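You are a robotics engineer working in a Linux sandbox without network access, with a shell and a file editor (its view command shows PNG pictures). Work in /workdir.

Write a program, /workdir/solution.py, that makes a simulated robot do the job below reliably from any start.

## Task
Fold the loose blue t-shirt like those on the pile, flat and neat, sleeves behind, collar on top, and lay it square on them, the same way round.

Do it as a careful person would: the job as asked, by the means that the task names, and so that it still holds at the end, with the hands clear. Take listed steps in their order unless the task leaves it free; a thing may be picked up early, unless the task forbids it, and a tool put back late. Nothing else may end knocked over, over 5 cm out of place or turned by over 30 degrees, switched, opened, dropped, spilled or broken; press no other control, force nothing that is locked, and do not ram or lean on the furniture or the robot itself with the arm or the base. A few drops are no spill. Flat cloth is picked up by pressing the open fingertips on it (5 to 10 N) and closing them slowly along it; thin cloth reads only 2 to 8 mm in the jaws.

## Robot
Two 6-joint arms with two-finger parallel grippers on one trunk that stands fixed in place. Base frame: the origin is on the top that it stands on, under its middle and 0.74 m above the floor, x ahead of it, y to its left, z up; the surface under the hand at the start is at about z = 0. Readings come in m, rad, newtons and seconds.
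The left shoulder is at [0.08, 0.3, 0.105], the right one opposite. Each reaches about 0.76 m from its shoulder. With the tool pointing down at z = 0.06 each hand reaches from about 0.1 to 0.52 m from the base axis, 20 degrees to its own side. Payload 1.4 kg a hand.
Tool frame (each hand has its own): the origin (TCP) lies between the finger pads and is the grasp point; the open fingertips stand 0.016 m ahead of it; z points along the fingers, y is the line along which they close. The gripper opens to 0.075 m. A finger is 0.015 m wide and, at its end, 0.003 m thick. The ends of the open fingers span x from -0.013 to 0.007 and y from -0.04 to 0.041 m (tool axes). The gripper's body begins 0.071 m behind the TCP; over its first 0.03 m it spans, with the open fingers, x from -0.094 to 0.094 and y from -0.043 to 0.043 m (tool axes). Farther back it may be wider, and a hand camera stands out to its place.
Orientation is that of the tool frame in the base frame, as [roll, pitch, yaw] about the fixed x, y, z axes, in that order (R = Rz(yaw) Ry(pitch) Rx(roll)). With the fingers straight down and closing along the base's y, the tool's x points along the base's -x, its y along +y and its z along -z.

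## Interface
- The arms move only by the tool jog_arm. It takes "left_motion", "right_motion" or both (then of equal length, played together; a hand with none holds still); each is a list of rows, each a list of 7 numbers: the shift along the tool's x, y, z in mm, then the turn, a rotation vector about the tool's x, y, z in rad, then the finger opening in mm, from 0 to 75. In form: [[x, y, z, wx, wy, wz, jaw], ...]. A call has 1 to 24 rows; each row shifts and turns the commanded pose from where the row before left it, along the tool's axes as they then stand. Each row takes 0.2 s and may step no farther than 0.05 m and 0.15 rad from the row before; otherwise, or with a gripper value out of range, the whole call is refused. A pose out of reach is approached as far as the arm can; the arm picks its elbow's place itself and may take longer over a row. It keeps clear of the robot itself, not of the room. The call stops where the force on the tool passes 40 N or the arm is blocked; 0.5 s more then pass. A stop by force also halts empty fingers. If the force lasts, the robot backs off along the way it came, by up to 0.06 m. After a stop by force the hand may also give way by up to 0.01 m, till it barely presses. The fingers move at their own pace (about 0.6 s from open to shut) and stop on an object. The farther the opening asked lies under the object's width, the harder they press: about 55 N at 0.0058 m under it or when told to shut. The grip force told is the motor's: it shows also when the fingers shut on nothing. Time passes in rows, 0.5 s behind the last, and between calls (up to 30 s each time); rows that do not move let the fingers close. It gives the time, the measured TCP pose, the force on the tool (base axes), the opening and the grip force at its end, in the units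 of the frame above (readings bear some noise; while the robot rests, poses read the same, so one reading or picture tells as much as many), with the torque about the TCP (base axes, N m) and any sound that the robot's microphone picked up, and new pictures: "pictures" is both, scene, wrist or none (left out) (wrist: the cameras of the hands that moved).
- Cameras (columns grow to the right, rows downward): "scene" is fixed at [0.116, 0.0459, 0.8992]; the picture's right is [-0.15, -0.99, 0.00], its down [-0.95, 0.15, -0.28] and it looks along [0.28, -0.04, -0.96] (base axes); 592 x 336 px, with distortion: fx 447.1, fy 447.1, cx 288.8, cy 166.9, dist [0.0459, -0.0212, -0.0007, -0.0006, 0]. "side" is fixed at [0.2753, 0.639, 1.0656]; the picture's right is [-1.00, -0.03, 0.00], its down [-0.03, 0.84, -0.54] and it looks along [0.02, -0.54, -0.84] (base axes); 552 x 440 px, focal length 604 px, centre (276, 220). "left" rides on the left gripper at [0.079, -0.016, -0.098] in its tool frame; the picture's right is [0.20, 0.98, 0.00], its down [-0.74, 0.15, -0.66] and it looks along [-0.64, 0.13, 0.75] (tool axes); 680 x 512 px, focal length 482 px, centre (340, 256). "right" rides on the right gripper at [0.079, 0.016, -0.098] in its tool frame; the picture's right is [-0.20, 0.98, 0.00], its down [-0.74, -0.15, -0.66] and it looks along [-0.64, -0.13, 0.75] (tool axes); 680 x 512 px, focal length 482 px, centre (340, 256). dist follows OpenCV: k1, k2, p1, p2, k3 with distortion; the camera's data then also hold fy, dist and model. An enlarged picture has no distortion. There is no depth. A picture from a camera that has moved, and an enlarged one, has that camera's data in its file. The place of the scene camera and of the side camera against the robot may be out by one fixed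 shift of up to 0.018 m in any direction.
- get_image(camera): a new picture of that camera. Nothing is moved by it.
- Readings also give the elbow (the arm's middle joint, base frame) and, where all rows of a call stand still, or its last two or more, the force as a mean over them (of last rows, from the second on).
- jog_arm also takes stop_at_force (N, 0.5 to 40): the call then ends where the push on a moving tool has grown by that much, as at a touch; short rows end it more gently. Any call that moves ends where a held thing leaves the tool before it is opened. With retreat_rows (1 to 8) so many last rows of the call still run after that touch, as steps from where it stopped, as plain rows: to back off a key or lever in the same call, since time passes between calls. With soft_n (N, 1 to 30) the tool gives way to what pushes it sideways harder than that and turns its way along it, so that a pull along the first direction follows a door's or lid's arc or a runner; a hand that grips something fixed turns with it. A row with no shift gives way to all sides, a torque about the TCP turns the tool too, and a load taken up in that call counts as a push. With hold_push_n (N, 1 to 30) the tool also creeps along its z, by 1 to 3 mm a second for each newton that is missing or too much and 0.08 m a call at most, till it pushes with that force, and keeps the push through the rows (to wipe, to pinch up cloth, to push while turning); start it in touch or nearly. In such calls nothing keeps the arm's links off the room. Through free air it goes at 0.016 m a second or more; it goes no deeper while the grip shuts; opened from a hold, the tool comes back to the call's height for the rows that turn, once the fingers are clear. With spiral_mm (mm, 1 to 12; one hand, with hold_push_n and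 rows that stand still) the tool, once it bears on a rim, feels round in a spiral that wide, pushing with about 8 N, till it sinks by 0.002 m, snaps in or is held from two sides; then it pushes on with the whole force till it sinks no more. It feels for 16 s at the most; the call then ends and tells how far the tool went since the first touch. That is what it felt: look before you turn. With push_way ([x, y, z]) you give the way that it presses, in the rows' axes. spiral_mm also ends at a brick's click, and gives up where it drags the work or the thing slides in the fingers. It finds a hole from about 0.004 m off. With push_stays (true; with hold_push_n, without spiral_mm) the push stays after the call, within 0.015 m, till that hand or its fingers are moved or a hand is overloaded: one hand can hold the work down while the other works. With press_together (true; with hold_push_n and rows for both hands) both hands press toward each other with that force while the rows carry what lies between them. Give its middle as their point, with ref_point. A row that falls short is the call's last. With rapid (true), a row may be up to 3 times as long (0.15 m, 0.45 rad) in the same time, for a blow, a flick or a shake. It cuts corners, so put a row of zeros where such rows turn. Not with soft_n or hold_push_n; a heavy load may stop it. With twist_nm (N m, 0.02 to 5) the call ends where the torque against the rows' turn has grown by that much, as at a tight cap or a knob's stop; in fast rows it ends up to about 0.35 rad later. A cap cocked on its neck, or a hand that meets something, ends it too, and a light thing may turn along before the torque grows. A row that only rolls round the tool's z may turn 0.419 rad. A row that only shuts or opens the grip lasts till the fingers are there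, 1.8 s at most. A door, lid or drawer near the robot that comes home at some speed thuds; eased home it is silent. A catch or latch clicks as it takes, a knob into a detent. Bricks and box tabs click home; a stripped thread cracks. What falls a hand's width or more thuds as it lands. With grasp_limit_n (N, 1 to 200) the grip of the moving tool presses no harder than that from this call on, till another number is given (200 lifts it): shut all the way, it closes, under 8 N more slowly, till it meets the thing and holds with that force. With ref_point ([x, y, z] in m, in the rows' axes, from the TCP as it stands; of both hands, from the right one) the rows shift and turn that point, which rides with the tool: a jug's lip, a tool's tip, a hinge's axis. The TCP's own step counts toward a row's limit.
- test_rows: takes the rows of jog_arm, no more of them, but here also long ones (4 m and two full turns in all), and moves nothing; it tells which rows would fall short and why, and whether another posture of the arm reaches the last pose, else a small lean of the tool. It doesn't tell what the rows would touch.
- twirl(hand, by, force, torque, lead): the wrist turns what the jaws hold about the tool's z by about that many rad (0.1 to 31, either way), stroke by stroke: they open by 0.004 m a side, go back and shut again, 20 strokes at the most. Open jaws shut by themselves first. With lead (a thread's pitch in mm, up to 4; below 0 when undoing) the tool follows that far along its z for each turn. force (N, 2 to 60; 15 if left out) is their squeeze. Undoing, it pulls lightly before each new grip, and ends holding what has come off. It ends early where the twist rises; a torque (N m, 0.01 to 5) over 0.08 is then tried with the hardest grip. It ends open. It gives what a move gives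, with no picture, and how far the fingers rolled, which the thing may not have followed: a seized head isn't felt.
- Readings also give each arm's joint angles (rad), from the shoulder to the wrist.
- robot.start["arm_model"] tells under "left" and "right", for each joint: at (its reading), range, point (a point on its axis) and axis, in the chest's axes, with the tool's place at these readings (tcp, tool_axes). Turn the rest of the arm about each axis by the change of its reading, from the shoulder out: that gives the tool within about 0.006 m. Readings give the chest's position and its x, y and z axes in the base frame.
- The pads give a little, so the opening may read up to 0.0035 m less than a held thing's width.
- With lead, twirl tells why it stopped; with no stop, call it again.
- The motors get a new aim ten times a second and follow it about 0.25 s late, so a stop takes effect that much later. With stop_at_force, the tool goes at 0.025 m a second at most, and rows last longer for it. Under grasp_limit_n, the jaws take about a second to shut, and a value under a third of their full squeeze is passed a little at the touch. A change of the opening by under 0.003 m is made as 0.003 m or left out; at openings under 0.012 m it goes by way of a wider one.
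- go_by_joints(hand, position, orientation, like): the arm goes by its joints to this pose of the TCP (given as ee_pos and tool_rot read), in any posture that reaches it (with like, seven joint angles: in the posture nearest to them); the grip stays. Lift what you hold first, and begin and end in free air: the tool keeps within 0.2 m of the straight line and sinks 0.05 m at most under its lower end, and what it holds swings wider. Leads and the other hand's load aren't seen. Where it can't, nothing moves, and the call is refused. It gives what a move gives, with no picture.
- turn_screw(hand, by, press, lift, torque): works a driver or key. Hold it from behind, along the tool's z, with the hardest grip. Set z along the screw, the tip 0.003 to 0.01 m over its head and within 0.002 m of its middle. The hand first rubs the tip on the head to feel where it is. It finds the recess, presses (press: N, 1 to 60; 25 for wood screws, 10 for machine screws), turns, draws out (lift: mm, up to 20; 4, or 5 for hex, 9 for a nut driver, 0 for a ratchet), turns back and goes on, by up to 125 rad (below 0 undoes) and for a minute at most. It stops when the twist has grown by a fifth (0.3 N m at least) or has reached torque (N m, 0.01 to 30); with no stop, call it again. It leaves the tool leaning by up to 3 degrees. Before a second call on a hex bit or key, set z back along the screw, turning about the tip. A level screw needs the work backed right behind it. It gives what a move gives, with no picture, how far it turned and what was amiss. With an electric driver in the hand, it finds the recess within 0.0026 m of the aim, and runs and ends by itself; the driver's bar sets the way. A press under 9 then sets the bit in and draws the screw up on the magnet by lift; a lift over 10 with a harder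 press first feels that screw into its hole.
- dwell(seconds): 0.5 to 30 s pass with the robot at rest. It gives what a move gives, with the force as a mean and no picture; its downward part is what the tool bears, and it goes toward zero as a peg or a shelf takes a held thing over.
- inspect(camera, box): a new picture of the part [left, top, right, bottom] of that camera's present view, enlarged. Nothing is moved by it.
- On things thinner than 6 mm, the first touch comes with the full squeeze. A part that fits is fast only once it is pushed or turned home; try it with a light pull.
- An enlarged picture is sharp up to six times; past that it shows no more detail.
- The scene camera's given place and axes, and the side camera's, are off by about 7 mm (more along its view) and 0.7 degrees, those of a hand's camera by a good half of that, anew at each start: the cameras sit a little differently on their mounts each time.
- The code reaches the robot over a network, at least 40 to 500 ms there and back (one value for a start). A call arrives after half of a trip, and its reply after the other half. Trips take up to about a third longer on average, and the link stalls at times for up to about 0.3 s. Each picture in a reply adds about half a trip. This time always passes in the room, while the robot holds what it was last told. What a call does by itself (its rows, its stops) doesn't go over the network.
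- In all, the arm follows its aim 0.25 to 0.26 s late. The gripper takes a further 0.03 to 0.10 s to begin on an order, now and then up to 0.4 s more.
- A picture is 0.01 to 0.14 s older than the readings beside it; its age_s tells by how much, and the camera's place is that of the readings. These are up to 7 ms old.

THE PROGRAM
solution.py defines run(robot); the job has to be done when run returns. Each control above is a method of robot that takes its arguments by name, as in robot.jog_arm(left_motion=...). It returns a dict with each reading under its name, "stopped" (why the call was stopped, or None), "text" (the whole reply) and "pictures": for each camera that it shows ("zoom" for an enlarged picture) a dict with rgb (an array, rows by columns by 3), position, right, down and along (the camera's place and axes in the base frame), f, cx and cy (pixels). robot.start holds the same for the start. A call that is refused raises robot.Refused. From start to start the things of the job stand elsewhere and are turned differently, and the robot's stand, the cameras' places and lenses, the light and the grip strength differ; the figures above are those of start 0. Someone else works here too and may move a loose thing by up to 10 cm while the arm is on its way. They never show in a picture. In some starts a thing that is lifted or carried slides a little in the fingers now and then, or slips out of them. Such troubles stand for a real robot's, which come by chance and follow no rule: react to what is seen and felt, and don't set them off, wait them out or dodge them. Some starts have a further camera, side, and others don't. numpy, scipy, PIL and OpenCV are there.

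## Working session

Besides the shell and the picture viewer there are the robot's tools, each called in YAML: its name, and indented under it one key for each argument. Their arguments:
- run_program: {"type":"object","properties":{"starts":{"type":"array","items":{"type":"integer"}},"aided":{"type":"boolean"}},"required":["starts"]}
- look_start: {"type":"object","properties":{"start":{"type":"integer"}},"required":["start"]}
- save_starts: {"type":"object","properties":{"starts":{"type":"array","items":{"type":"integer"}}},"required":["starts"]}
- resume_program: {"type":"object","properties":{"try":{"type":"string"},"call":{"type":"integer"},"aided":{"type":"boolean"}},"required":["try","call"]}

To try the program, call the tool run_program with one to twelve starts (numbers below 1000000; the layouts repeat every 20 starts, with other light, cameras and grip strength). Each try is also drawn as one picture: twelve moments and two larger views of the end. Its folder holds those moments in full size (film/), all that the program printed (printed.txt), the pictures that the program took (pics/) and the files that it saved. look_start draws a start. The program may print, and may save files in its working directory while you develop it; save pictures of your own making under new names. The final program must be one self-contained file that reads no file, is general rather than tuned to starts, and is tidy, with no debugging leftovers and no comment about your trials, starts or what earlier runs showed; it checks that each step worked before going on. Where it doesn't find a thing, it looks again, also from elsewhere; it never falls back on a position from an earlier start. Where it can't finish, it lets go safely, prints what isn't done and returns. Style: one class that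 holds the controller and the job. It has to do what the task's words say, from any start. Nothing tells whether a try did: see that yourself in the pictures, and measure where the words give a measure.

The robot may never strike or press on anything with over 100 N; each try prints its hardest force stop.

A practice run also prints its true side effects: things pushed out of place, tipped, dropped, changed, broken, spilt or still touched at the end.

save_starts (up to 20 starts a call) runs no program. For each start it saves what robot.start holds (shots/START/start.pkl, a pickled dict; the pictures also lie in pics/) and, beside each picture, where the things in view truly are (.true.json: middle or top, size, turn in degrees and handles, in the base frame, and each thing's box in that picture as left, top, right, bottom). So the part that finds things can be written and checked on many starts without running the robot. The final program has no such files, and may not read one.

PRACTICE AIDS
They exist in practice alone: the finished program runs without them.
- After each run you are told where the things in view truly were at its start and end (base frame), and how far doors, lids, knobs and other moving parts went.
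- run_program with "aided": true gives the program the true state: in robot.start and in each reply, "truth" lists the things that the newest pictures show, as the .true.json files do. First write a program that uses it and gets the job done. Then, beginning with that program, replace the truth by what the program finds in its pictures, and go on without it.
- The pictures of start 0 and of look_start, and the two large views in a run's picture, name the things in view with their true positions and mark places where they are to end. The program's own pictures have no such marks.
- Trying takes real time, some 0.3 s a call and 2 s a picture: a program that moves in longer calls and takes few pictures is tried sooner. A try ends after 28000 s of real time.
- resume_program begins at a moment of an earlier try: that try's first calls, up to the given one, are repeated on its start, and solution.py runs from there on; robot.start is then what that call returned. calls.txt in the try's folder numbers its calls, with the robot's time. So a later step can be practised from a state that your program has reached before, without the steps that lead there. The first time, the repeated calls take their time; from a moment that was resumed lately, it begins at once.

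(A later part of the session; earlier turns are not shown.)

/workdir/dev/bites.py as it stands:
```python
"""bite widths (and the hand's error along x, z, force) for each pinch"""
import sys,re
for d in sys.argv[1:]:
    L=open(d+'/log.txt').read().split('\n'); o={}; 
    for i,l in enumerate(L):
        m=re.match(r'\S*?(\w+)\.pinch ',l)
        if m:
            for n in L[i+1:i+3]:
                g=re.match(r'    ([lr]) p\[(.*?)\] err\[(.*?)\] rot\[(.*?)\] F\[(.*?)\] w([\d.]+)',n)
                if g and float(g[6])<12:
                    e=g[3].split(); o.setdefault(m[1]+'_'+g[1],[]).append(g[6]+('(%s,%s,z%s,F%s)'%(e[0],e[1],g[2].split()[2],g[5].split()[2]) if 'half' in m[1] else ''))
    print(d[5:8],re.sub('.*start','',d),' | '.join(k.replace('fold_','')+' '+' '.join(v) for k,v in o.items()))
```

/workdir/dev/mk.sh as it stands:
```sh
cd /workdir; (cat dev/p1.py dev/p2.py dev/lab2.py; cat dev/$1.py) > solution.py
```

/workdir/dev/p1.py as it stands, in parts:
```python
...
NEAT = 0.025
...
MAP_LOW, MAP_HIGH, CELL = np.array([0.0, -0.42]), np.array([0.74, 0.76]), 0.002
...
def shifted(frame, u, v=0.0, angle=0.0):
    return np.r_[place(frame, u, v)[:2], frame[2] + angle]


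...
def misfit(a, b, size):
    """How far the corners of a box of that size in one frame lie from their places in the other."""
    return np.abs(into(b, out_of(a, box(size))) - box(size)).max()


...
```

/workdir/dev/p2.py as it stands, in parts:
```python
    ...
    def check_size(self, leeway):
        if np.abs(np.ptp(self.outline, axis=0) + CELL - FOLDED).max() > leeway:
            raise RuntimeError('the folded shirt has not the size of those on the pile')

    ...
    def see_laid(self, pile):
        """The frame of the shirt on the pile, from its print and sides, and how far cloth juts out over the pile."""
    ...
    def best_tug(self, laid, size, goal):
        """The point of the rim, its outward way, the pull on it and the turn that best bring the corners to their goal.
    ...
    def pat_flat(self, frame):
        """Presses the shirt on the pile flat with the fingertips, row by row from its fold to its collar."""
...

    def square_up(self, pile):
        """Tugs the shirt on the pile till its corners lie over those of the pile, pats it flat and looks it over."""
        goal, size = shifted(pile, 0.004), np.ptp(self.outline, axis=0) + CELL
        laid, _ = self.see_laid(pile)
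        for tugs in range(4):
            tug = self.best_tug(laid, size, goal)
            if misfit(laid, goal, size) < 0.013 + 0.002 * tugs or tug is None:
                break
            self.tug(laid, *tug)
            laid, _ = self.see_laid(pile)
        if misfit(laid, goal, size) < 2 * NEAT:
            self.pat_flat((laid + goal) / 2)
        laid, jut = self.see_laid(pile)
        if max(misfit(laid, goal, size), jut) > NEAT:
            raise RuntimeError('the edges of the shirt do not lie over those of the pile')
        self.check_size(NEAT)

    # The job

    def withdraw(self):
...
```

View /workdir/runs/049_start344/film.png

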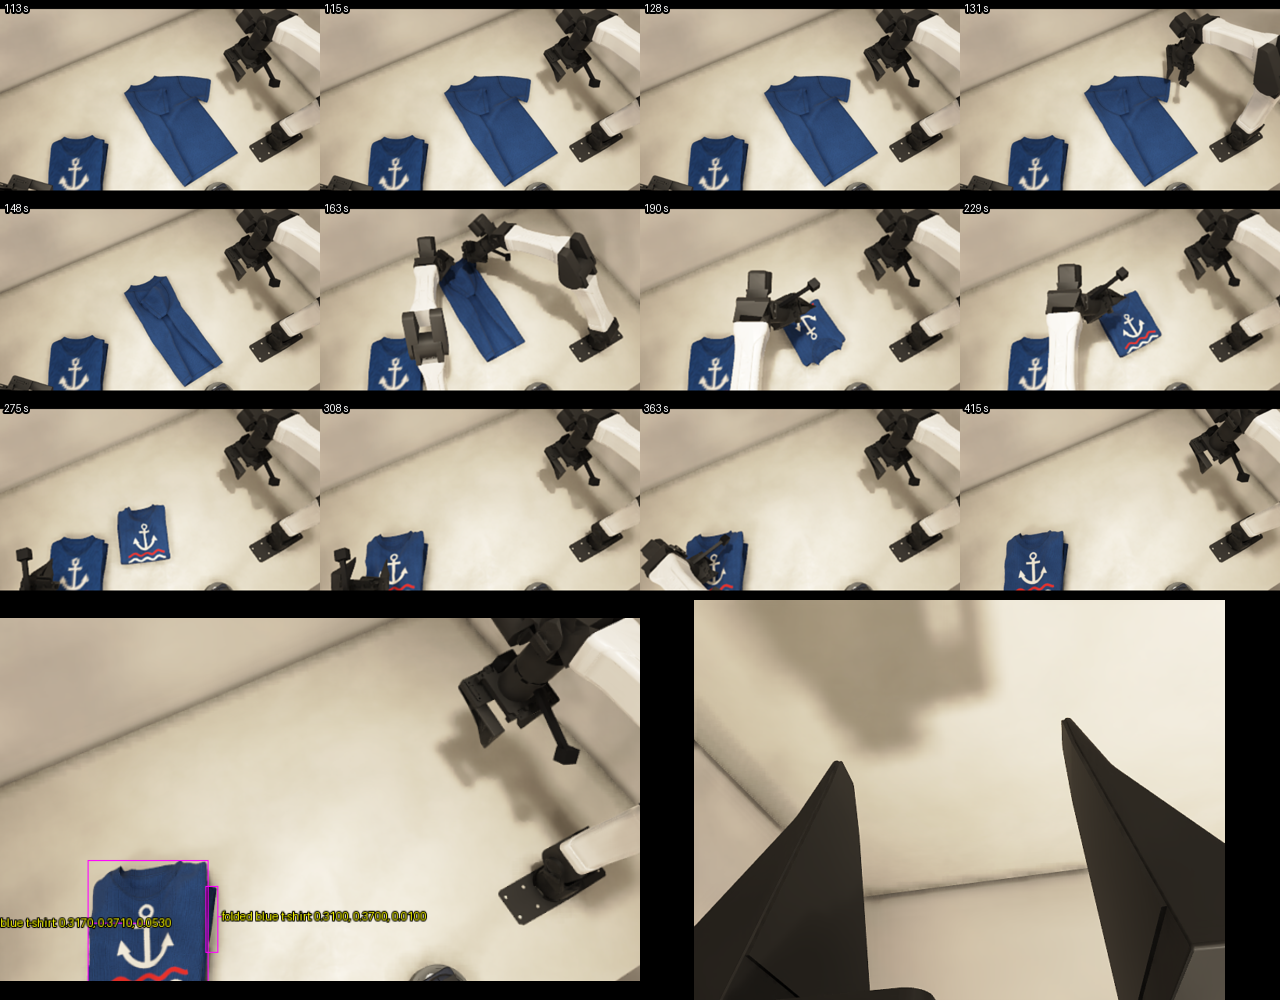

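```bash
cd /workdir && sh dev/mk.sh e29 && cp dev/p1.py dev/p1_v31.py && cp dev/p2.py dev/p2_v31.py
```

```text
(no output)
```

run_program:
  starts: [384,374,386,370,371,372,373,375,377,380,381,382]

```text
start 384: the program ran to its end; ended at 388 s after 181 calls; force stops 0; side effects: none; picture: runs/050_start384/film.png
truly, at the start (base frame, m): blue t-shirt middle [0.329, -0.058, 0.002], its own corners (two of the hem, then the upper outer ends) [[0.153, -0.283, 0.002], [0.06, 0.037, 0.002], [0.369, 0.216, 0.003], [0.509, -0.269, 0.003]], the middle of its top edge [0.524, -0.002, 0.002], 100% lying open; folded blue t-shirt middle [0.317, 0.372, 0.031], turned -115.0 degrees; folded blue t-shirt middle [0.31, 0.37, 0.01], turned -118.0 degrees
truly, at the end (base frame, m): blue t-shirt middle [0.314, 0.372, 0.052], its own corners (two of the hem, then the upper outer ends) [[0.411, 0.383, 0.047], [0.359, 0.268, 0.047], [0.36, 0.367, 0.052], [0.327, 0.353, 0.046]], the middle of its top edge [0.421, 0.344, 0.046], 29% lying open; folded blue t-shirt middle [0.317, 0.372, 0.031], turned -115.0 degrees; folded blue t-shirt middle [0.31, 0.37, 0.01], turned -118.0 degrees

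start 374: the program ran to its end; ended at 346 s after 172 calls; force stops 0; side effects: none; picture: runs/050_start374/film.png
truly, at the start (base frame, m): blue t-shirt middle [0.372, -0.079, 0.002], its own corners (two of the hem, then the upper outer ends) [[0.145, -0.252, 0.002], [0.136, 0.081, 0.002], [0.48, 0.177, 0.003], [0.494, -0.328, 0.003]], the middle of its top edge [0.575, -0.073, 0.002], 100% lying open; folded blue t-shirt middle [0.259, 0.358, 0.031], turned -76.0 degrees; folded blue t-shirt middle [0.261, 0.356, 0.01], turned -79.0 degrees
truly, at the end (base frame, m): blue t-shirt middle [0.258, 0.351, 0.053], its own corners (two of the hem, then the upper outer ends) [[0.325, 0.433, 0.047], [0.356, 0.29, 0.047], [0.293, 0.38, 0.051], [0.241, 0.398, 0.058]], the middle of its top edge [0.364, 0.38, 0.043], 27% lying open; folded blue t-shirt middle [0.258, 0.36, 0.031], turned -75.0 degrees; folded blue t-shirt middle [0.261, 0.356, 0.01], turned -79.0 degrees

start 386: the program ran to its end; ended at 372 s after 180 calls; force stops 0; side effects: none; picture: runs/050_start386/film.png
truly, at the start (base frame, m): blue t-shirt middle [0.337, -0.035, 0.002], its own corners (two of the hem, then the upper outer ends) [[0.08, -0.158, 0.002], [0.139, 0.17, 0.002], [0.495, 0.193, 0.003], [0.405, -0.304, 0.003]], the middle of its top edge [0.537, -0.071, 0.002], 100% lying open; folded blue t-shirt middle [0.297, 0.416, 0.031], turned -104.0 degrees; folded blue t-shirt middle [0.293, 0.407, 0.01], turned -107.0 degrees
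truly, at the end (base frame, m): blue t-shirt middle [0.298, 0.413, 0.053], its own corners (two of the hem, then the upper outer ends) [[0.381, 0.468, 0.047], [0.358, 0.332, 0.047], [0.336, 0.425, 0.051], [0.351, 0.38, 0.047]], the middle of its top edge [0.409, 0.395, 0.042], 28% lying open; folded blue t-shirt middle [0.297, 0.416, 0.031], turned -104.0 degrees; folded blue t-shirt middle [0.293, 0.407, 0.01], turned -107.0 degrees

start 370: the program ran to its end; ended at 430 s after 179 calls; force stops 0; side effects: none; picture: runs/050_start370/film.png
truly, at the start (base frame, m): blue t-shirt middle [0.496, 0.056, 0.002], its own corners (two of the hem, then the upper outer ends) [[0.292, -0.144, 0.002], [0.242, 0.186, 0.002], [0.57, 0.321, 0.002], [0.648, -0.176, 0.003]], the middle of its top edge [0.697, 0.087, 0.002], 100% lying open; folded blue t-shirt middle [0.27, 0.468, 0.031], turned -122.0 degrees; folded blue t-shirt middle [0.263, 0.466, 0.01], turned -125.0 degrees
truly, at the end (base frame, m): blue t-shirt middle [0.266, 0.483, 0.054], its own corners (two of the hem, then the upper outer ends) [[0.354, 0.496, 0.047], [0.318, 0.395, 0.047], [0.317, 0.483, 0.054], [0.247, 0.451, 0.055]], the middle of its top edge [0.362, 0.432, 0.044], 25% lying open; folded blue t-shirt middle [0.27, 0.468, 0.031], turned -122.0 degrees; folded blue t-shirt middle [0.263, 0.466, 0.01], turned -125.0 degrees

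start 371: the program ran to its end; ended at 349 s after 171 calls; force stops 0; side effects: none; picture: runs/050_start371/film.png
truly, at the start (base frame, m): blue t-shirt middle [0.413, 0.043, 0.002], its own corners (two of the hem, then the upper outer ends) [[0.189, -0.133, 0.002], [0.175, 0.199, 0.002], [0.517, 0.3, 0.003], [0.539, -0.204, 0.003]], the middle of its top edge [0.616, 0.052, 0.002], 100% lying open; folded blue t-shirt middle [0.28, 0.39, 0.031], turned -75.0 degrees; folded blue t-shirt middle [0.282, 0.387, 0.01], turned -77.0 degrees
truly, at the end (base frame, m): blue t-shirt middle [0.273, 0.383, 0.053], its own corners (two of the hem, then the upper outer ends) [[0.344, 0.456, 0.047], [0.385, 0.328, 0.047], [0.294, 0.413, 0.051], [0.287, 0.384, 0.046]], the middle of its top edge [0.375, 0.411, 0.047], 27% lying open; folded blue t-shirt middle [0.28, 0.39, 0.031], turned -74.0 degrees; folded blue t-shirt middle [0.282, 0.387, 0.01], turned -77.0 degrees

start 372: the program ran to its end; ended at 391 s after 184 calls; force stops 0; side effects: none; picture: runs/050_start372/film.png
truly, at the start (base frame, m): blue t-shirt middle [0.361, 0.033, 0.002], its own corners (two of the hem, then the upper outer ends) [[0.113, -0.108, 0.002], [0.148, 0.223, 0.002], [0.502, 0.272, 0.003], [0.449, -0.23, 0.003]], the middle of its top edge [0.563, 0.012, 0.002], 100% lying open; folded blue t-shirt middle [0.327, 0.524, 0.031], turned -60.0 degrees; folded blue t-shirt middle [0.329, 0.513, 0.01], turned -62.0 degrees
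truly, at the end (base frame, m): blue t-shirt middle [0.323, 0.537, 0.053], its own corners (two of the hem, then the upper outer ends) [[0.336, 0.646, 0.043], [0.424, 0.532, 0.046], [0.349, 0.582, 0.058], [0.346, 0.574, 0.046]], the middle of its top edge [0.416, 0.594, 0.042], 28% lying open; folded blue t-shirt middle [0.327, 0.524, 0.031], turned -60.0 degrees; folded blue t-shirt middle [0.329, 0.513, 0.01], turned -62.0 degrees

start 373: the program ran to its end; ended at 341 s after 167 calls; force stops 0; side effects: none; picture: runs/050_start373/film.png
truly, at the start (base frame, m): blue t-shirt middle [0.428, 0.038, 0.002], its own corners (two of the hem, then the upper outer ends) [[0.202, -0.136, 0.002], [0.191, 0.197, 0.002], [0.535, 0.294, 0.003], [0.551, -0.21, 0.003]], the middle of its top edge [0.631, 0.045, 0.002], 100% lying open; folded blue t-shirt middle [0.224, 0.483, 0.031], turned -89.0 degrees; folded blue t-shirt middle [0.223, 0.474, 0.01], turned -92.0 degrees
truly, at the end (base frame, m): blue t-shirt middle [0.22, 0.48, 0.053], its own corners (two of the hem, then the upper outer ends) [[0.301, 0.542, 0.047], [0.309, 0.413, 0.046], [0.233, 0.435, 0.051], [0.233, 0.493, 0.047]], the middle of its top edge [0.33, 0.501, 0.043], 28% lying open; folded blue t-shirt middle [0.224, 0.483, 0.031], turned -89.0 degrees; folded blue t-shirt middle [0.223, 0.474, 0.01], turned -92.0 degrees

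start 375: the program ran to its end; ended at 396 s after 169 calls; force stops 0; side effects: none; picture: runs/050_start375/film.png
truly, at the start (base frame, m): blue t-shirt middle [0.386, 0.009, 0.002], its own corners (two of the hem, then the upper outer ends) [[0.126, -0.109, 0.002], [0.192, 0.217, 0.002], [0.548, 0.234, 0.003], [0.449, -0.261, 0.003]], the middle of its top edge [0.585, -0.031, 0.002], 100% lying open; folded blue t-shirt middle [0.243, 0.469, 0.031], turned -71.0 degrees; folded blue t-shirt middle [0.245, 0.464, 0.01], turned -74.0 degrees
truly, at the end (base frame, m): blue t-shirt middle [0.239, 0.469, 0.053], its own corners (two of the hem, then the upper outer ends) [[0.295, 0.556, 0.047], [0.343, 0.442, 0.046], [0.262, 0.495, 0.053], [0.268, 0.492, 0.046]], the middle of its top edge [0.338, 0.512, 0.046], 27% lying open; folded blue t-shirt middle [0.242, 0.471, 0.031], turned -71.0 degrees; folded blue t-shirt middle [0.245, 0.464, 0.01], turned -74.0 degrees

start 377: the program ran to its end; ended at 397 s after 188 calls; force stops 0; side effects: none; picture: runs/050_start377/film.png
truly, at the start (base frame, m): blue t-shirt middle [0.463, 0.008, 0.002], its own corners (two of the hem, then the upper outer ends) [[0.216, -0.135, 0.002], [0.249, 0.197, 0.002], [0.602, 0.248, 0.003], [0.553, -0.254, 0.003]], the middle of its top edge [0.665, -0.011, 0.002], 100% lying open; folded blue t-shirt middle [0.28, 0.474, 0.031], turned -92.0 degrees; folded blue t-shirt middle [0.279, 0.463, 0.01], turned -94.0 degrees
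truly, at the end (base frame, m): blue t-shirt middle [0.278, 0.469, 0.053], its own corners (two of the hem, then the upper outer ends) [[0.371, 0.528, 0.047], [0.368, 0.395, 0.046], [0.327, 0.501, 0.053], [0.257, 0.458, 0.046]], the middle of its top edge [0.383, 0.469, 0.05], 27% lying open; folded blue t-shirt middle [0.28, 0.475, 0.031], turned -91.0 degrees; folded blue t-shirt middle [0.279, 0.463, 0.01], turned -94.0 degrees

start 380: the program ran to its end; ended at 411 s after 172 calls; force stops 0; side effects: none; picture: runs/050_start380/film.png
truly, at the start (base frame, m): blue t-shirt middle [0.364, 0.051, 0.002], its own corners (two of the hem, then the upper outer ends) [[0.141, -0.126, 0.002], [0.125, 0.207, 0.002], [0.467, 0.309, 0.003], [0.491, -0.195, 0.003]], the middle of its top edge [0.567, 0.061, 0.002], 100% lying open; folded blue t-shirt middle [0.236, 0.496, 0.031], turned -62.0 degrees; folded blue t-shirt middle [0.239, 0.484, 0.01], turned -64.0 degrees
truly, at the end (base frame, m): blue t-shirt middle [0.23, 0.491, 0.052], its own corners (two of the hem, then the upper outer ends) [[0.27, 0.595, 0.048], [0.35, 0.472, 0.048], [0.234, 0.533, 0.051], [0.26, 0.461, 0.047]], the middle of its top edge [0.324, 0.55, 0.043], 28% lying open; folded blue t-shirt middle [0.236, 0.496, 0.031], turned -61.0 degrees; folded blue t-shirt middle [0.239, 0.484, 0.01], turned -64.0 degrees

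start 381: the program ran to its end; ended at 385 s after 181 calls; force stops 0; side effects: none; picture: runs/050_start381/film.png
truly, at the start (base frame, m): blue t-shirt middle [0.369, -0.043, 0.002], its own corners (two of the hem, then the upper outer ends) [[0.165, -0.242, 0.002], [0.115, 0.087, 0.002], [0.445, 0.224, 0.003], [0.52, -0.275, 0.003]], the middle of its top edge [0.57, -0.013, 0.002], 100% lying open; folded blue t-shirt middle [0.235, 0.492, 0.031], turned -84.0 degrees; folded blue t-shirt middle [0.237, 0.488, 0.01], turned -87.0 degrees
truly, at the end (base frame, m): blue t-shirt middle [0.223, 0.497, 0.053], its own corners (two of the hem, then the upper outer ends) [[0.287, 0.58, 0.047], [0.316, 0.447, 0.047], [0.259, 0.524, 0.054], [0.252, 0.511, 0.046]], the middle of its top edge [0.328, 0.513, 0.048], 28% lying open; folded blue t-shirt middle [0.235, 0.493, 0.031], turned -84.0 degrees; folded blue t-shirt middle [0.237, 0.488, 0.01], turned -86.0 degrees

start 382: the program ran to its end; ended at 423 s after 192 calls; force stops 0; side effects: none; picture: runs/050_start382/film.png
truly, at the start (base frame, m): blue t-shirt middle [0.317, 0.018, 0.002], its own corners (two of the hem, then the upper outer ends) [[0.046, -0.072, 0.002], [0.145, 0.246, 0.002], [0.502, 0.225, 0.003], [0.351, -0.257, 0.003]], the middle of its top edge [0.51, -0.042, 0.002], 100% lying open; folded blue t-shirt middle [0.255, 0.529, 0.031], turned -62.0 degrees; folded blue t-shirt middle [0.257, 0.517, 0.01], turned -65.0 degrees
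truly, at the end (base frame, m): blue t-shirt middle [0.256, 0.521, 0.052], its own corners (two of the hem, then the upper outer ends) [[0.291, 0.614, 0.047], [0.365, 0.487, 0.047], [0.275, 0.554, 0.051], [0.277, 0.532, 0.047]], the middle of its top edge [0.352, 0.582, 0.043], 29% lying open; folded blue t-shirt middle [0.254, 0.53, 0.031], turned -62.0 degrees; folded blue t-shirt middle [0.257, 0.517, 0.01], turned -65.0 degrees
```

```bash
cd /workdir; grep -H "STOP\|Not done\|strayed\|uncurl " runs/050_*/log.txt | cut -c1-200; python3 dev/ev.py runs/050_* 2>&1 | cut -c1-220; python3 dev/bites.py runs/050_* | cut -c1-200; python3 dev/wd.py runs/050_*; python3 dev/last.py /tmp/a.png 4 runs/050_*
```

```text
050 370 lay_flap_l 2.6 | lay_flap_r 2.0 | take_shoulders_l 5.3 | take_shoulders_r 2.6 | drag_l 7.3
050 371 lay_flap_l 2.3 | lay_flap_r 2.0 | take_shoulders_l 2.9 | take_shoulders_r 2.6 | drag_l 7.8
050 372 lay_flap_l 2.4 | lay_flap_r 2.7 | take_shoulders_l 3.6 | take_shoulders_r 2.4 | drag_l 7.8 | tug_l 4.5
050 373 lay_flap_l 2.5 | lay_flap_r 2.7 | take_shoulders_l 4.2 | take_shoulders_r 3.0 | drag_l 7.8
050 374 lay_flap_l 2.7 | lay_flap_r 2.7 | take_shoulders_l 3.0 | take_shoulders_r 3.2 | drag_l 6.7
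050 375 lay_flap_l 2.2 | lay_flap_r 2.0 | take_shoulders_l 2.0 | take_shoulders_r 2.7 | drag_l 5.7
050 377 lay_flap_l 1.9 | lay_flap_r 1.9 | take_shoulders_l 5.9 | take_shoulders_r 1.9 | drag_l 5.6 | tug_l 7.7
050 380 lay_flap_l 2.8 | lay_flap_r 2.2 | take_shoulders_l 3.4 | take_shoulders_r 0.0 2.8 | drag_l 5.6
050 381 lay_flap_l 1.9 | lay_flap_r 1.9 | take_shoulders_l 3.4 | take_shoulders_r 2.5 | drag_l 5.4
050 382 lay_flap_l 2.2 | lay_flap_r 2.6 | take_shoulders_l 6.4 | take_shoulders_r 2.6 | drag_l 7.7 | tug_l 9.6
050 384 lay_flap_l 2.4 | lay_flap_r 2.4 | take_shoulders_l 2.4 | take_shoulders_r 3.7 | drag_l 8.2
050 386 lay_flap_l 2.4 | lay_flap_r 2.4 | take_shoulders_l 7.3 | take_shoulders_r 3.5 | drag_l 6.6Traceback (most recent call last):
  File "/workdir/dev/wd.py", line 17, in <module>
    i=[j for j,l in enumerate(L) if l.startswith('sides')][0]; fr=np.array(num([l for l in L[:i] if l.startswith('shirt')][-1])[:3])
      ~~~~~~~~~~~~~~~~~~~~~~~~~~~~~~~~~~~~~~~~~~~~~~~~~~~~^^^
IndexError: list index out of range
```

View /tmp/a.png

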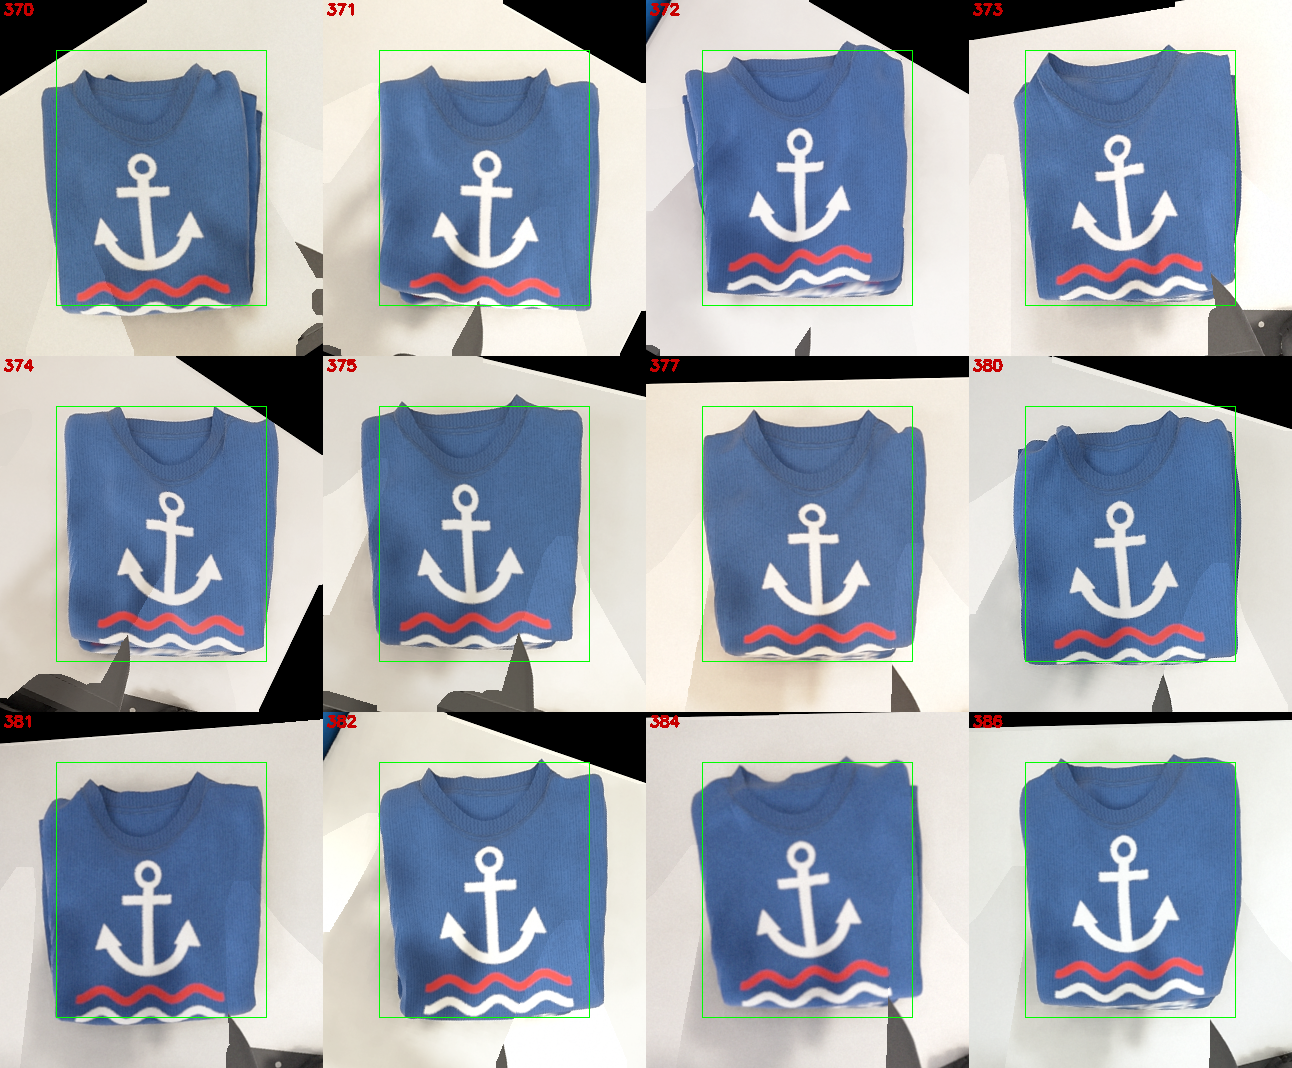

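```bash
cd /workdir && cat dev/ev.py; ls runs/050_start370 | head -80; grep "^onpile\|^off\|^tug\|^folded" runs/050_start370/log.txt runs/050_start372/log.txt
```

```text
"""usage: ev.py runs...: the true corners in the frame of the pile's top shirt as it lies at the end"""
import sys,re,ast,numpy as np
np.set_printoptions(precision=0,suppress=True,linewidth=200)
P=np.load('/workdir/dev/piles.npy')
for d in sys.argv[1:]:
    k=int(re.sub('.*start','',d))%20; L=open(d+'/log.txt').read().split('\n')
    for i,l in enumerate(L):
        if l.startswith('laid {'):
            t=ast.literal_eval(l[5:]); p=ast.literal_eval(L[i+1][6:]); x,y,a=P[k]
            if p: p=max(p,key=lambda x:x[0][2]); x,y,a=*p[0][:2],np.radians(p[1]+90)
            R=np.array([[np.cos(a),-np.sin(a)],[np.sin(a),np.cos(a)]]); f=lambda p:np.c_[(np.array(p)[:,:2]-[x,y])@R,np.array(p)[:,2]]*1000
            c=f(t['corners']); o=f(t['own_corners']); n=f([t['neck']])[0]
            u=np.sort(c[:,0]); v=np.sort(c[:,1]); top=c[c[:,0]>0].mean(0); low=c[c[:,0]<0].mean(0)
            print(re.sub('.*start','',d),'u %.0f..%.0f neck %.0f,%.0f hem %.0f %.0f'%(u[0],u[-1],*n[:2],o[0,0],o[1,0]),'v %.0f..%.0f'%(v[0],v[-1]),'mid %.0f %.0f'%((u[0]-3+n[0]+12)/2,(v[0]+v[-1])/2),'rot %.2f'%((top[1]-low[1])/(top[0]-low[0])),'top',t['top_z'],'low %.0f'%c[:,2].min(),'pile moved',(np.array([x,y])-P[k,:2])@R*1000)
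00_find_shirt_scene.json
00_find_shirt_scene.png
01_undisturbed_scene.json
01_undisturbed_scene.png
02_find_shirt_scene.json
02_find_shirt_scene.png
03_undisturbed_scene.json
03_undisturbed_scene.png
04_find_shirt_scene.json
04_find_shirt_scene.png
05_calibrate_scene.json
05_calibrate_scene.png
06_calibrate_left.json
06_calibrate_left.png
07_calibrate_left.json
07_calibrate_left.png
08_calibrate_left.json
08_calibrate_left.png
09_calibrate_right.json
09_calibrate_right.png
10_calibrate_right.json
10_calibrate_right.png
11_calibrate_right.json
11_calibrate_right.png
12_undisturbed_scene.json
12_undisturbed_scene.png
13_find_shirt_scene.json
13_find_shirt_scene.png
14_undisturbed_scene.json
14_undisturbed_scene.png
15_find_shirt_scene.json
15_find_shirt_scene.png
16_undisturbed_scene.json
16_undisturbed_scene.png
17_find_shirt_scene.json
17_find_shirt_scene.png
18_sides.json
18_sides.png
19_find_shirt_scene.json
19_find_shirt_scene.png
20_undisturbed_scene.json
20_undisturbed_scene.png
21_find_hem_scene.json
21_find_hem_scene.png
22_look_down_left.json
22_look_down_left.png
23_look_down_left.json
23_look_down_left.png
24_half.json
24_half.png
25_look_down_left.json
25_look_down_left.png
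26_look_down_left.json
26_look_down_left.png
27_look_down_left.json
27_look_down_left.png
28_look_down_left.json
28_look_down_left.png
29_look_down_left.json
29_look_down_left.png
30_look_down_left.json
30_look_down_left.png
31_look_down_left.json
31_look_down_left.png
32_look_down_left.json
32_look_down_left.png
33_look_down_left.json
33_look_down_left.png
34_look_down_left.json
34_look_down_left.png
35_staged.json
35_staged.png
36_look_down_left.json
36_look_down_left.png
37_look_down_left.json
37_look_down_left.png
38_look_down_left.json
38_look_down_left.png
39_look_down_left.json
39_look_down_left.png
runs/050_start370/log.txt:folded [0.281 0.045 3.103] [0.219 0.179]
runs/050_start370/log.txt:folded [ 0.263  0.472 -0.575] [0.221 0.189]
runs/050_start370/log.txt:folded [ 0.316  0.019 -0.026] [0.217 0.181]
runs/050_start370/log.txt:folded [ 0.277  0.194 -0.408] [0.219 0.179]
runs/050_start370/log.txt:folded [ 0.278  0.197 -0.293] [0.22  0.181]
runs/050_start370/log.txt:folded [ 0.263  0.472 -0.568] [0.221 0.187]
runs/050_start370/log.txt:onpile [-0.     0.006] 0.04
runs/050_start370/log.txt:off 0.011 0.007
runs/050_start370/log.txt:onpile [-0.002  0.011] 0.07
runs/050_start370/log.txt:off 0.019 0.014
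runs/050_start372/log.txt:folded [ 0.256  0.043 -3.05 ] [0.23  0.186]
runs/050_start372/log.txt:folded [0.327 0.521 0.537] [0.219 0.186]
runs/050_start372/log.txt:folded [0.312 0.013 0.295] [0.225 0.193]
runs/050_start372/log.txt:folded [0.507 0.316 0.222] [0.225 0.193]
runs/050_start372/log.txt:folded [0.328 0.521 0.534] [0.22  0.185]
runs/050_start372/log.txt:onpile [0.015 0.018] 0.1
runs/050_start372/log.txt:off 0.03 0.023
runs/050_start372/log.txt:tug [ 0.    -0.096] [ 0. -1.] [-0.015 -0.019] -0.09946549562379914
runs/050_start372/log.txt:tug.pinch.press rt1013 t260.3 
runs/050_start372/log.txt:tug.tug.pinch rt1028 t261.7 
runs/050_start372/log.txt:tug.tug.pinch rt1063 t264.4 
runs/050_start372/log.txt:tug.tug.carry rt1084 t266.5 
runs/050_start372/log.txt:tug.tug.let_go rt1137 t273.7 
runs/050_start372/log.txt:onpile [0.011 0.009] 0.03
runs/050_start372/log.txt:off 0.012 0.018
runs/050_start372/log.txt:onpile [0.013 0.012] 0.01
runs/050_start372/log.txt:off 0.013 0.019
```

```bash
cd /workdir && sed -i "s/i=\[j for j,l in enumerate(L) if l.startswith('sides')\]\[0\]/i=[j for j,l in enumerate(L) if l.startswith('take_shoulders')][0]/" dev/wd.py && python3 dev/wd.py runs/050_*; python3 dev/wd.py runs/046_start33* runs/046_start346 runs/046_start348 runs/046_start366| tail -2;  python3 dev/wd.py runs/041_* | tail -2
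```

```text
t370 L [74. 77. 79. 85. 90.] R [77. 79. 83. 85. 88.] half [169. 172. 176.] end [174. 190. 192.]
t371 L [89. 89. 90. 90. 92.] R [81. 89. 89. 90. 92.] half [189. 192. 194.] end [190. 194. 197.]
t372 L [84. 84. 85. 89. 92.] R [79. 82. 85. 89. 92.] half [179. 182. 183.] end [175. 188. 194.]
t373 L [64. 86. 83. 88. 93.] R [84. 85. 86. 89. 91.] half [175. 183. 187.] end [178. 194. 197.]
t374 L [81. 83. 84. 86. 90.] R [80. 84. 86. 88. 90.] half [178. 182. 184.] end [176. 185. 190.]
t375 L [81. 83. 81. 86. 92.] R [83. 85. 87. 88. 90.] half [175. 181. 186.] end [177. 190. 198.]
t377 L [82. 83. 84. 87. 90.] R [84. 85. 86. 89. 92.] half [172. 182. 184.] end [176. 192. 196.]
t380 L [73. 92. 93. 94. 97.] R [93. 92. 91. 92. 95.] half [192. 198. 200.] end [192. 201. 193.]
t381 L [80. 80. 82. 88. 92.] R [78. 82. 86. 88. 92.] half [172. 186. 184.] end [180. 194. 198.]
t382 L [88. 88. 89. 90. 94.] R [88. 90. 87. 89. 94.] half [182. 184. 186.] end [185. 195. 201.]
t384 L [89. 89. 86. 86. 91.] R [91. 93. 91. 92. 93.] half [182. 184. 186.] end [182. 194. 202.]
t386 L [78. 79. 78. 83. 88.] R [78. 83. 88. 87. 90.] half [170. 176. 178.] end [171. 191. 195.]
     L [80. 84. 84. 88. 92.] R [83. 86. 87. 89. 92.] half [178. 184. 186.] end [180. 192. 196.]
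     L [7. 4. 4. 3. 2.] R [5. 4. 2. 2. 2.] half [7. 6. 6.] end [6. 4. 3.]
     L [69. 79. 82. 87. 91.] R [77. 81. 84. 88. 92.] half [174. 179. 184.] end [175. 190. 194.]
     L [16.  3.  2.  1.  2.] R [4. 3. 2. 1. 2.] half [5. 3. 3.] end [4. 5. 4.]
     L [86. 85. 83. 88. 94.] R [66. 86. 87. 89. 94.] half [178. 184. 188.] end [179. 195. 196.]
     L [7. 6. 4. 2. 2.] R [23.  5.  4.  2.  2.] half [7. 5. 4.] end [5. 9. 7.]
```

```bash
cd /workdir && for d in runs/050_* runs/046_* runs/041_*; do echo $(basename $d) $(grep "^onpile\|^off\|^tug \[" $d/log.txt | sed 's/^tug.*/TUG/; s/onpile//; s/  */ /g' | tr '\n' ' '); done
```

```text
050_start370 [-0. 0.006] 0.04 off 0.011 0.007 [-0.002 0.011] 0.07 off 0.019 0.014
050_start371 [-0.001 -0.005] -0.05 off 0.011 0.013 [-0. -0.003] -0.03 off 0.008 0.011
050_start372 [0.015 0.018] 0.1 off 0.03 0.023 TUG [0.011 0.009] 0.03 off 0.012 0.018 [0.013 0.012] 0.01 off 0.013 0.019
050_start373 [0.008 0.001] 0.06 off 0.009 0.008 [0.008 0.002] 0.09 off 0.012 0.009
050_start374 [ 0.004 -0.002] 0.04 off 0.007 0.006 [ 0.007 -0.005] -0.02 off 0.007 0.008
050_start375 [0.005 0.002] 0.04 off 0.007 0.005 [0.008 0.002] 0.07 off 0.011 0.005
050_start377 [0.009 0.003] 0.12 off 0.016 0.01 TUG [ 0.009 -0.006] 0.06 off 0.013 0.01 [ 0.009 -0.005] 0.06 off 0.011 0.01
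050_start380 [ 0.003 -0. ] 0.07 off 0.009 0.009 [ 0.005 -0. ] 0.04 off 0.005 0.01
050_start381 [-0.003 0.004] 0.03 off 0.009 0.006 [-0.003 0.005] 0.03 off 0.009 0.009
050_start382 [0.004 0.006] 0.15 off 0.024 0.019 TUG [ 0.005 -0.007] 0.01 off 0.008 0.014 [ 0.007 -0.005] 0.04 off 0.01 0.014
050_start384 [0.007 0.002] 0.04 off 0.007 0.012 [0.006 0.004] 0.04 off 0.009 0.015
050_start386 [ 0.007 -0.004] -0.0 off 0.005 0.008 [ 0.007 -0.002] 0.03 off 0.005 0.008
046_start330 [0.004 0.008] 0.13 off 0.023 0.018 TUG [ 0.006 -0.001] 0.03 off 0.004 0.007 [0.001 0.001] 0.04 off 0.007 0.011
046_start333 [0.009 0.005] 0.1 off 0.017 0.013 TUG [ 0.009 -0.008] 0.03 off 0.011 0.012 [ 0.009 -0.006] 0.03 off 0.009 0.011
046_start334 [-0.005 -0.006] -0.06 off 0.016 0.012 TUG [-0. 0.] 0.01 off 0.005 0.012 [ 0.003 -0.003] -0.02 off 0.005 0.013
046_start335 [-0.002 0.007] 0.01 off 0.008 0.012 [-0.001 0.008] 0.01 off 0.009 0.012
046_start336 [-0.001 0.006] -0.0 off 0.007 0.006 [-0.003 0.008] 0.01 off 0.009 0.007
046_start337 [ 0.004 -0.004] -0.0 off 0.005 0.01 [0.004 0. ] 0.06 off 0.006 0.006
046_start338 [ 0.005 -0.003] 0.01 off 0.004 0.002 [0.008 0.002] 0.03 off 0.006 0.002
046_start339 [0.005 0.01 ] 0.06 off 0.016 0.011 TUG [ 0.009 -0. ] 0.06 off 0.01 0.004 [0.009 0.001] 0.06 off 0.01 0.006
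046_start344
046_start346 [0.013 0.007] 0.09 off 0.018 0.016 TUG [0.001 0.002] 0.07 off 0.01 0.007 [0.003 0.002] 0.04 off 0.007 0.008
046_start348 [-0. 0.002] 0.06 off 0.01 0.004 [-0.001 0.006] 0.09 off 0.015 0.009
046_start366 [0.009 0.007] 0.03 off 0.01 0.013 [0.008 0.01 ] 0.07 off 0.018 0.016
041_start320 [0.005 0.004] 0.04 off 0.009 0.008 [0.008 0.004] 0.07 off 0.012 0.007
041_start321 [-0. 0.01] 0.04 off 0.015 0.014 TUG [ 0.006 -0.004] 0.03 off 0.006 0.006 [ 0.007 -0.001] 0.04 off 0.007 0.004
041_start322 [0.002 0.005] 0.12 off 0.019 0.015 TUG [0.005 0.001] 0.07 off 0.01 0.009 [0.006 0.001] 0.07 off 0.01 0.01
041_start323 [ 0.002 -0.004] 0.04 off 0.009 0.011 [ 0.002 -0. ] 0.04 off 0.006 0.009
041_start324 [0.011 0.006] 0.13 off 0.021 0.015 TUG [ 0.013 -0.002] 0.06 off 0.014 0.006 [0.015 0.001] 0.04 off 0.014 0.006
041_start325 [-0. 0.007] 0.01 off 0.008 0.014 [-0.002 0.008] 0.04 off 0.012 0.014
041_start326 [ 0.009 -0.021] 0.03 off 0.024 0.057 TUG [ 0.001 -0.001] -0.08 off 0.012 0.038 [-0.002 0.002] -0.08 off 0.014 0.036
041_start327 [0.001 0.01 ] 0.03 off 0.013 0.016 [0.004 0.01 ] 0.04 off 0.015 0.015
041_start328 [-0.005 -0.01 ] -0.08 off 0.019 0.021 TUG [0.004 0.006] 0.03 off 0.009 0.009 [0.004 0.007] 0.06 off 0.013 0.009
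041_start329 [-0.005 -0.002] -0.0 off 0.009 0.002 [-0.003 -0.004] -0.02 off 0.009 0.004
041_start331 [ 0.002 -0.002] 0.06 off 0.008 0.006 [ 0.003 -0.004] 0.03 off 0.006 0.009
041_start332 [0.013 0.022] 0.15 off 0.039 0.033 TUG [0.008 0.008] 0.01 off 0.009 0.023 [0.01 0.009] -0.0 off 0.009 0.022
```

```bash
cd /workdir && python3 - <<'E'
p=open('dev/p2.py').read()
i=p.index("    def square_up(self, pile):"); j=p.index("    # The job")
new='''    def square_up(self, pile):
        """Tugs the shirt on the pile till its corners lie over those of the pile, pats it flat and looks it over."""
        goal, size, flat = shifted(pile, 0.004), np.ptp(self.outline, axis=0) + CELL, False
        for moves in range(7):
            laid, jut = self.see_laid(pile)
            off, tug = misfit(laid, goal, size), self.best_tug(laid, size, goal)
            if tug and moves < 5 and np.clip(jut, off, off + 0.005) > 0.013 + 0.002 * moves:
                self.tug(laid, *tug)
                flat = False
            elif flat or off > 2 * NEAT:
                break
            else:
                self.pat_flat((laid + goal) / 2)
                flat = True
        if max(off, jut) > NEAT:
            raise RuntimeError('the edges of the shirt do not lie over those of the pile')
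        self.check_size(NEAT)

'''
open('dev/p2.py','w').write(p[:i]+new+p[j:])
E
sh dev/mk.sh e29
```

```text
(no output)
```

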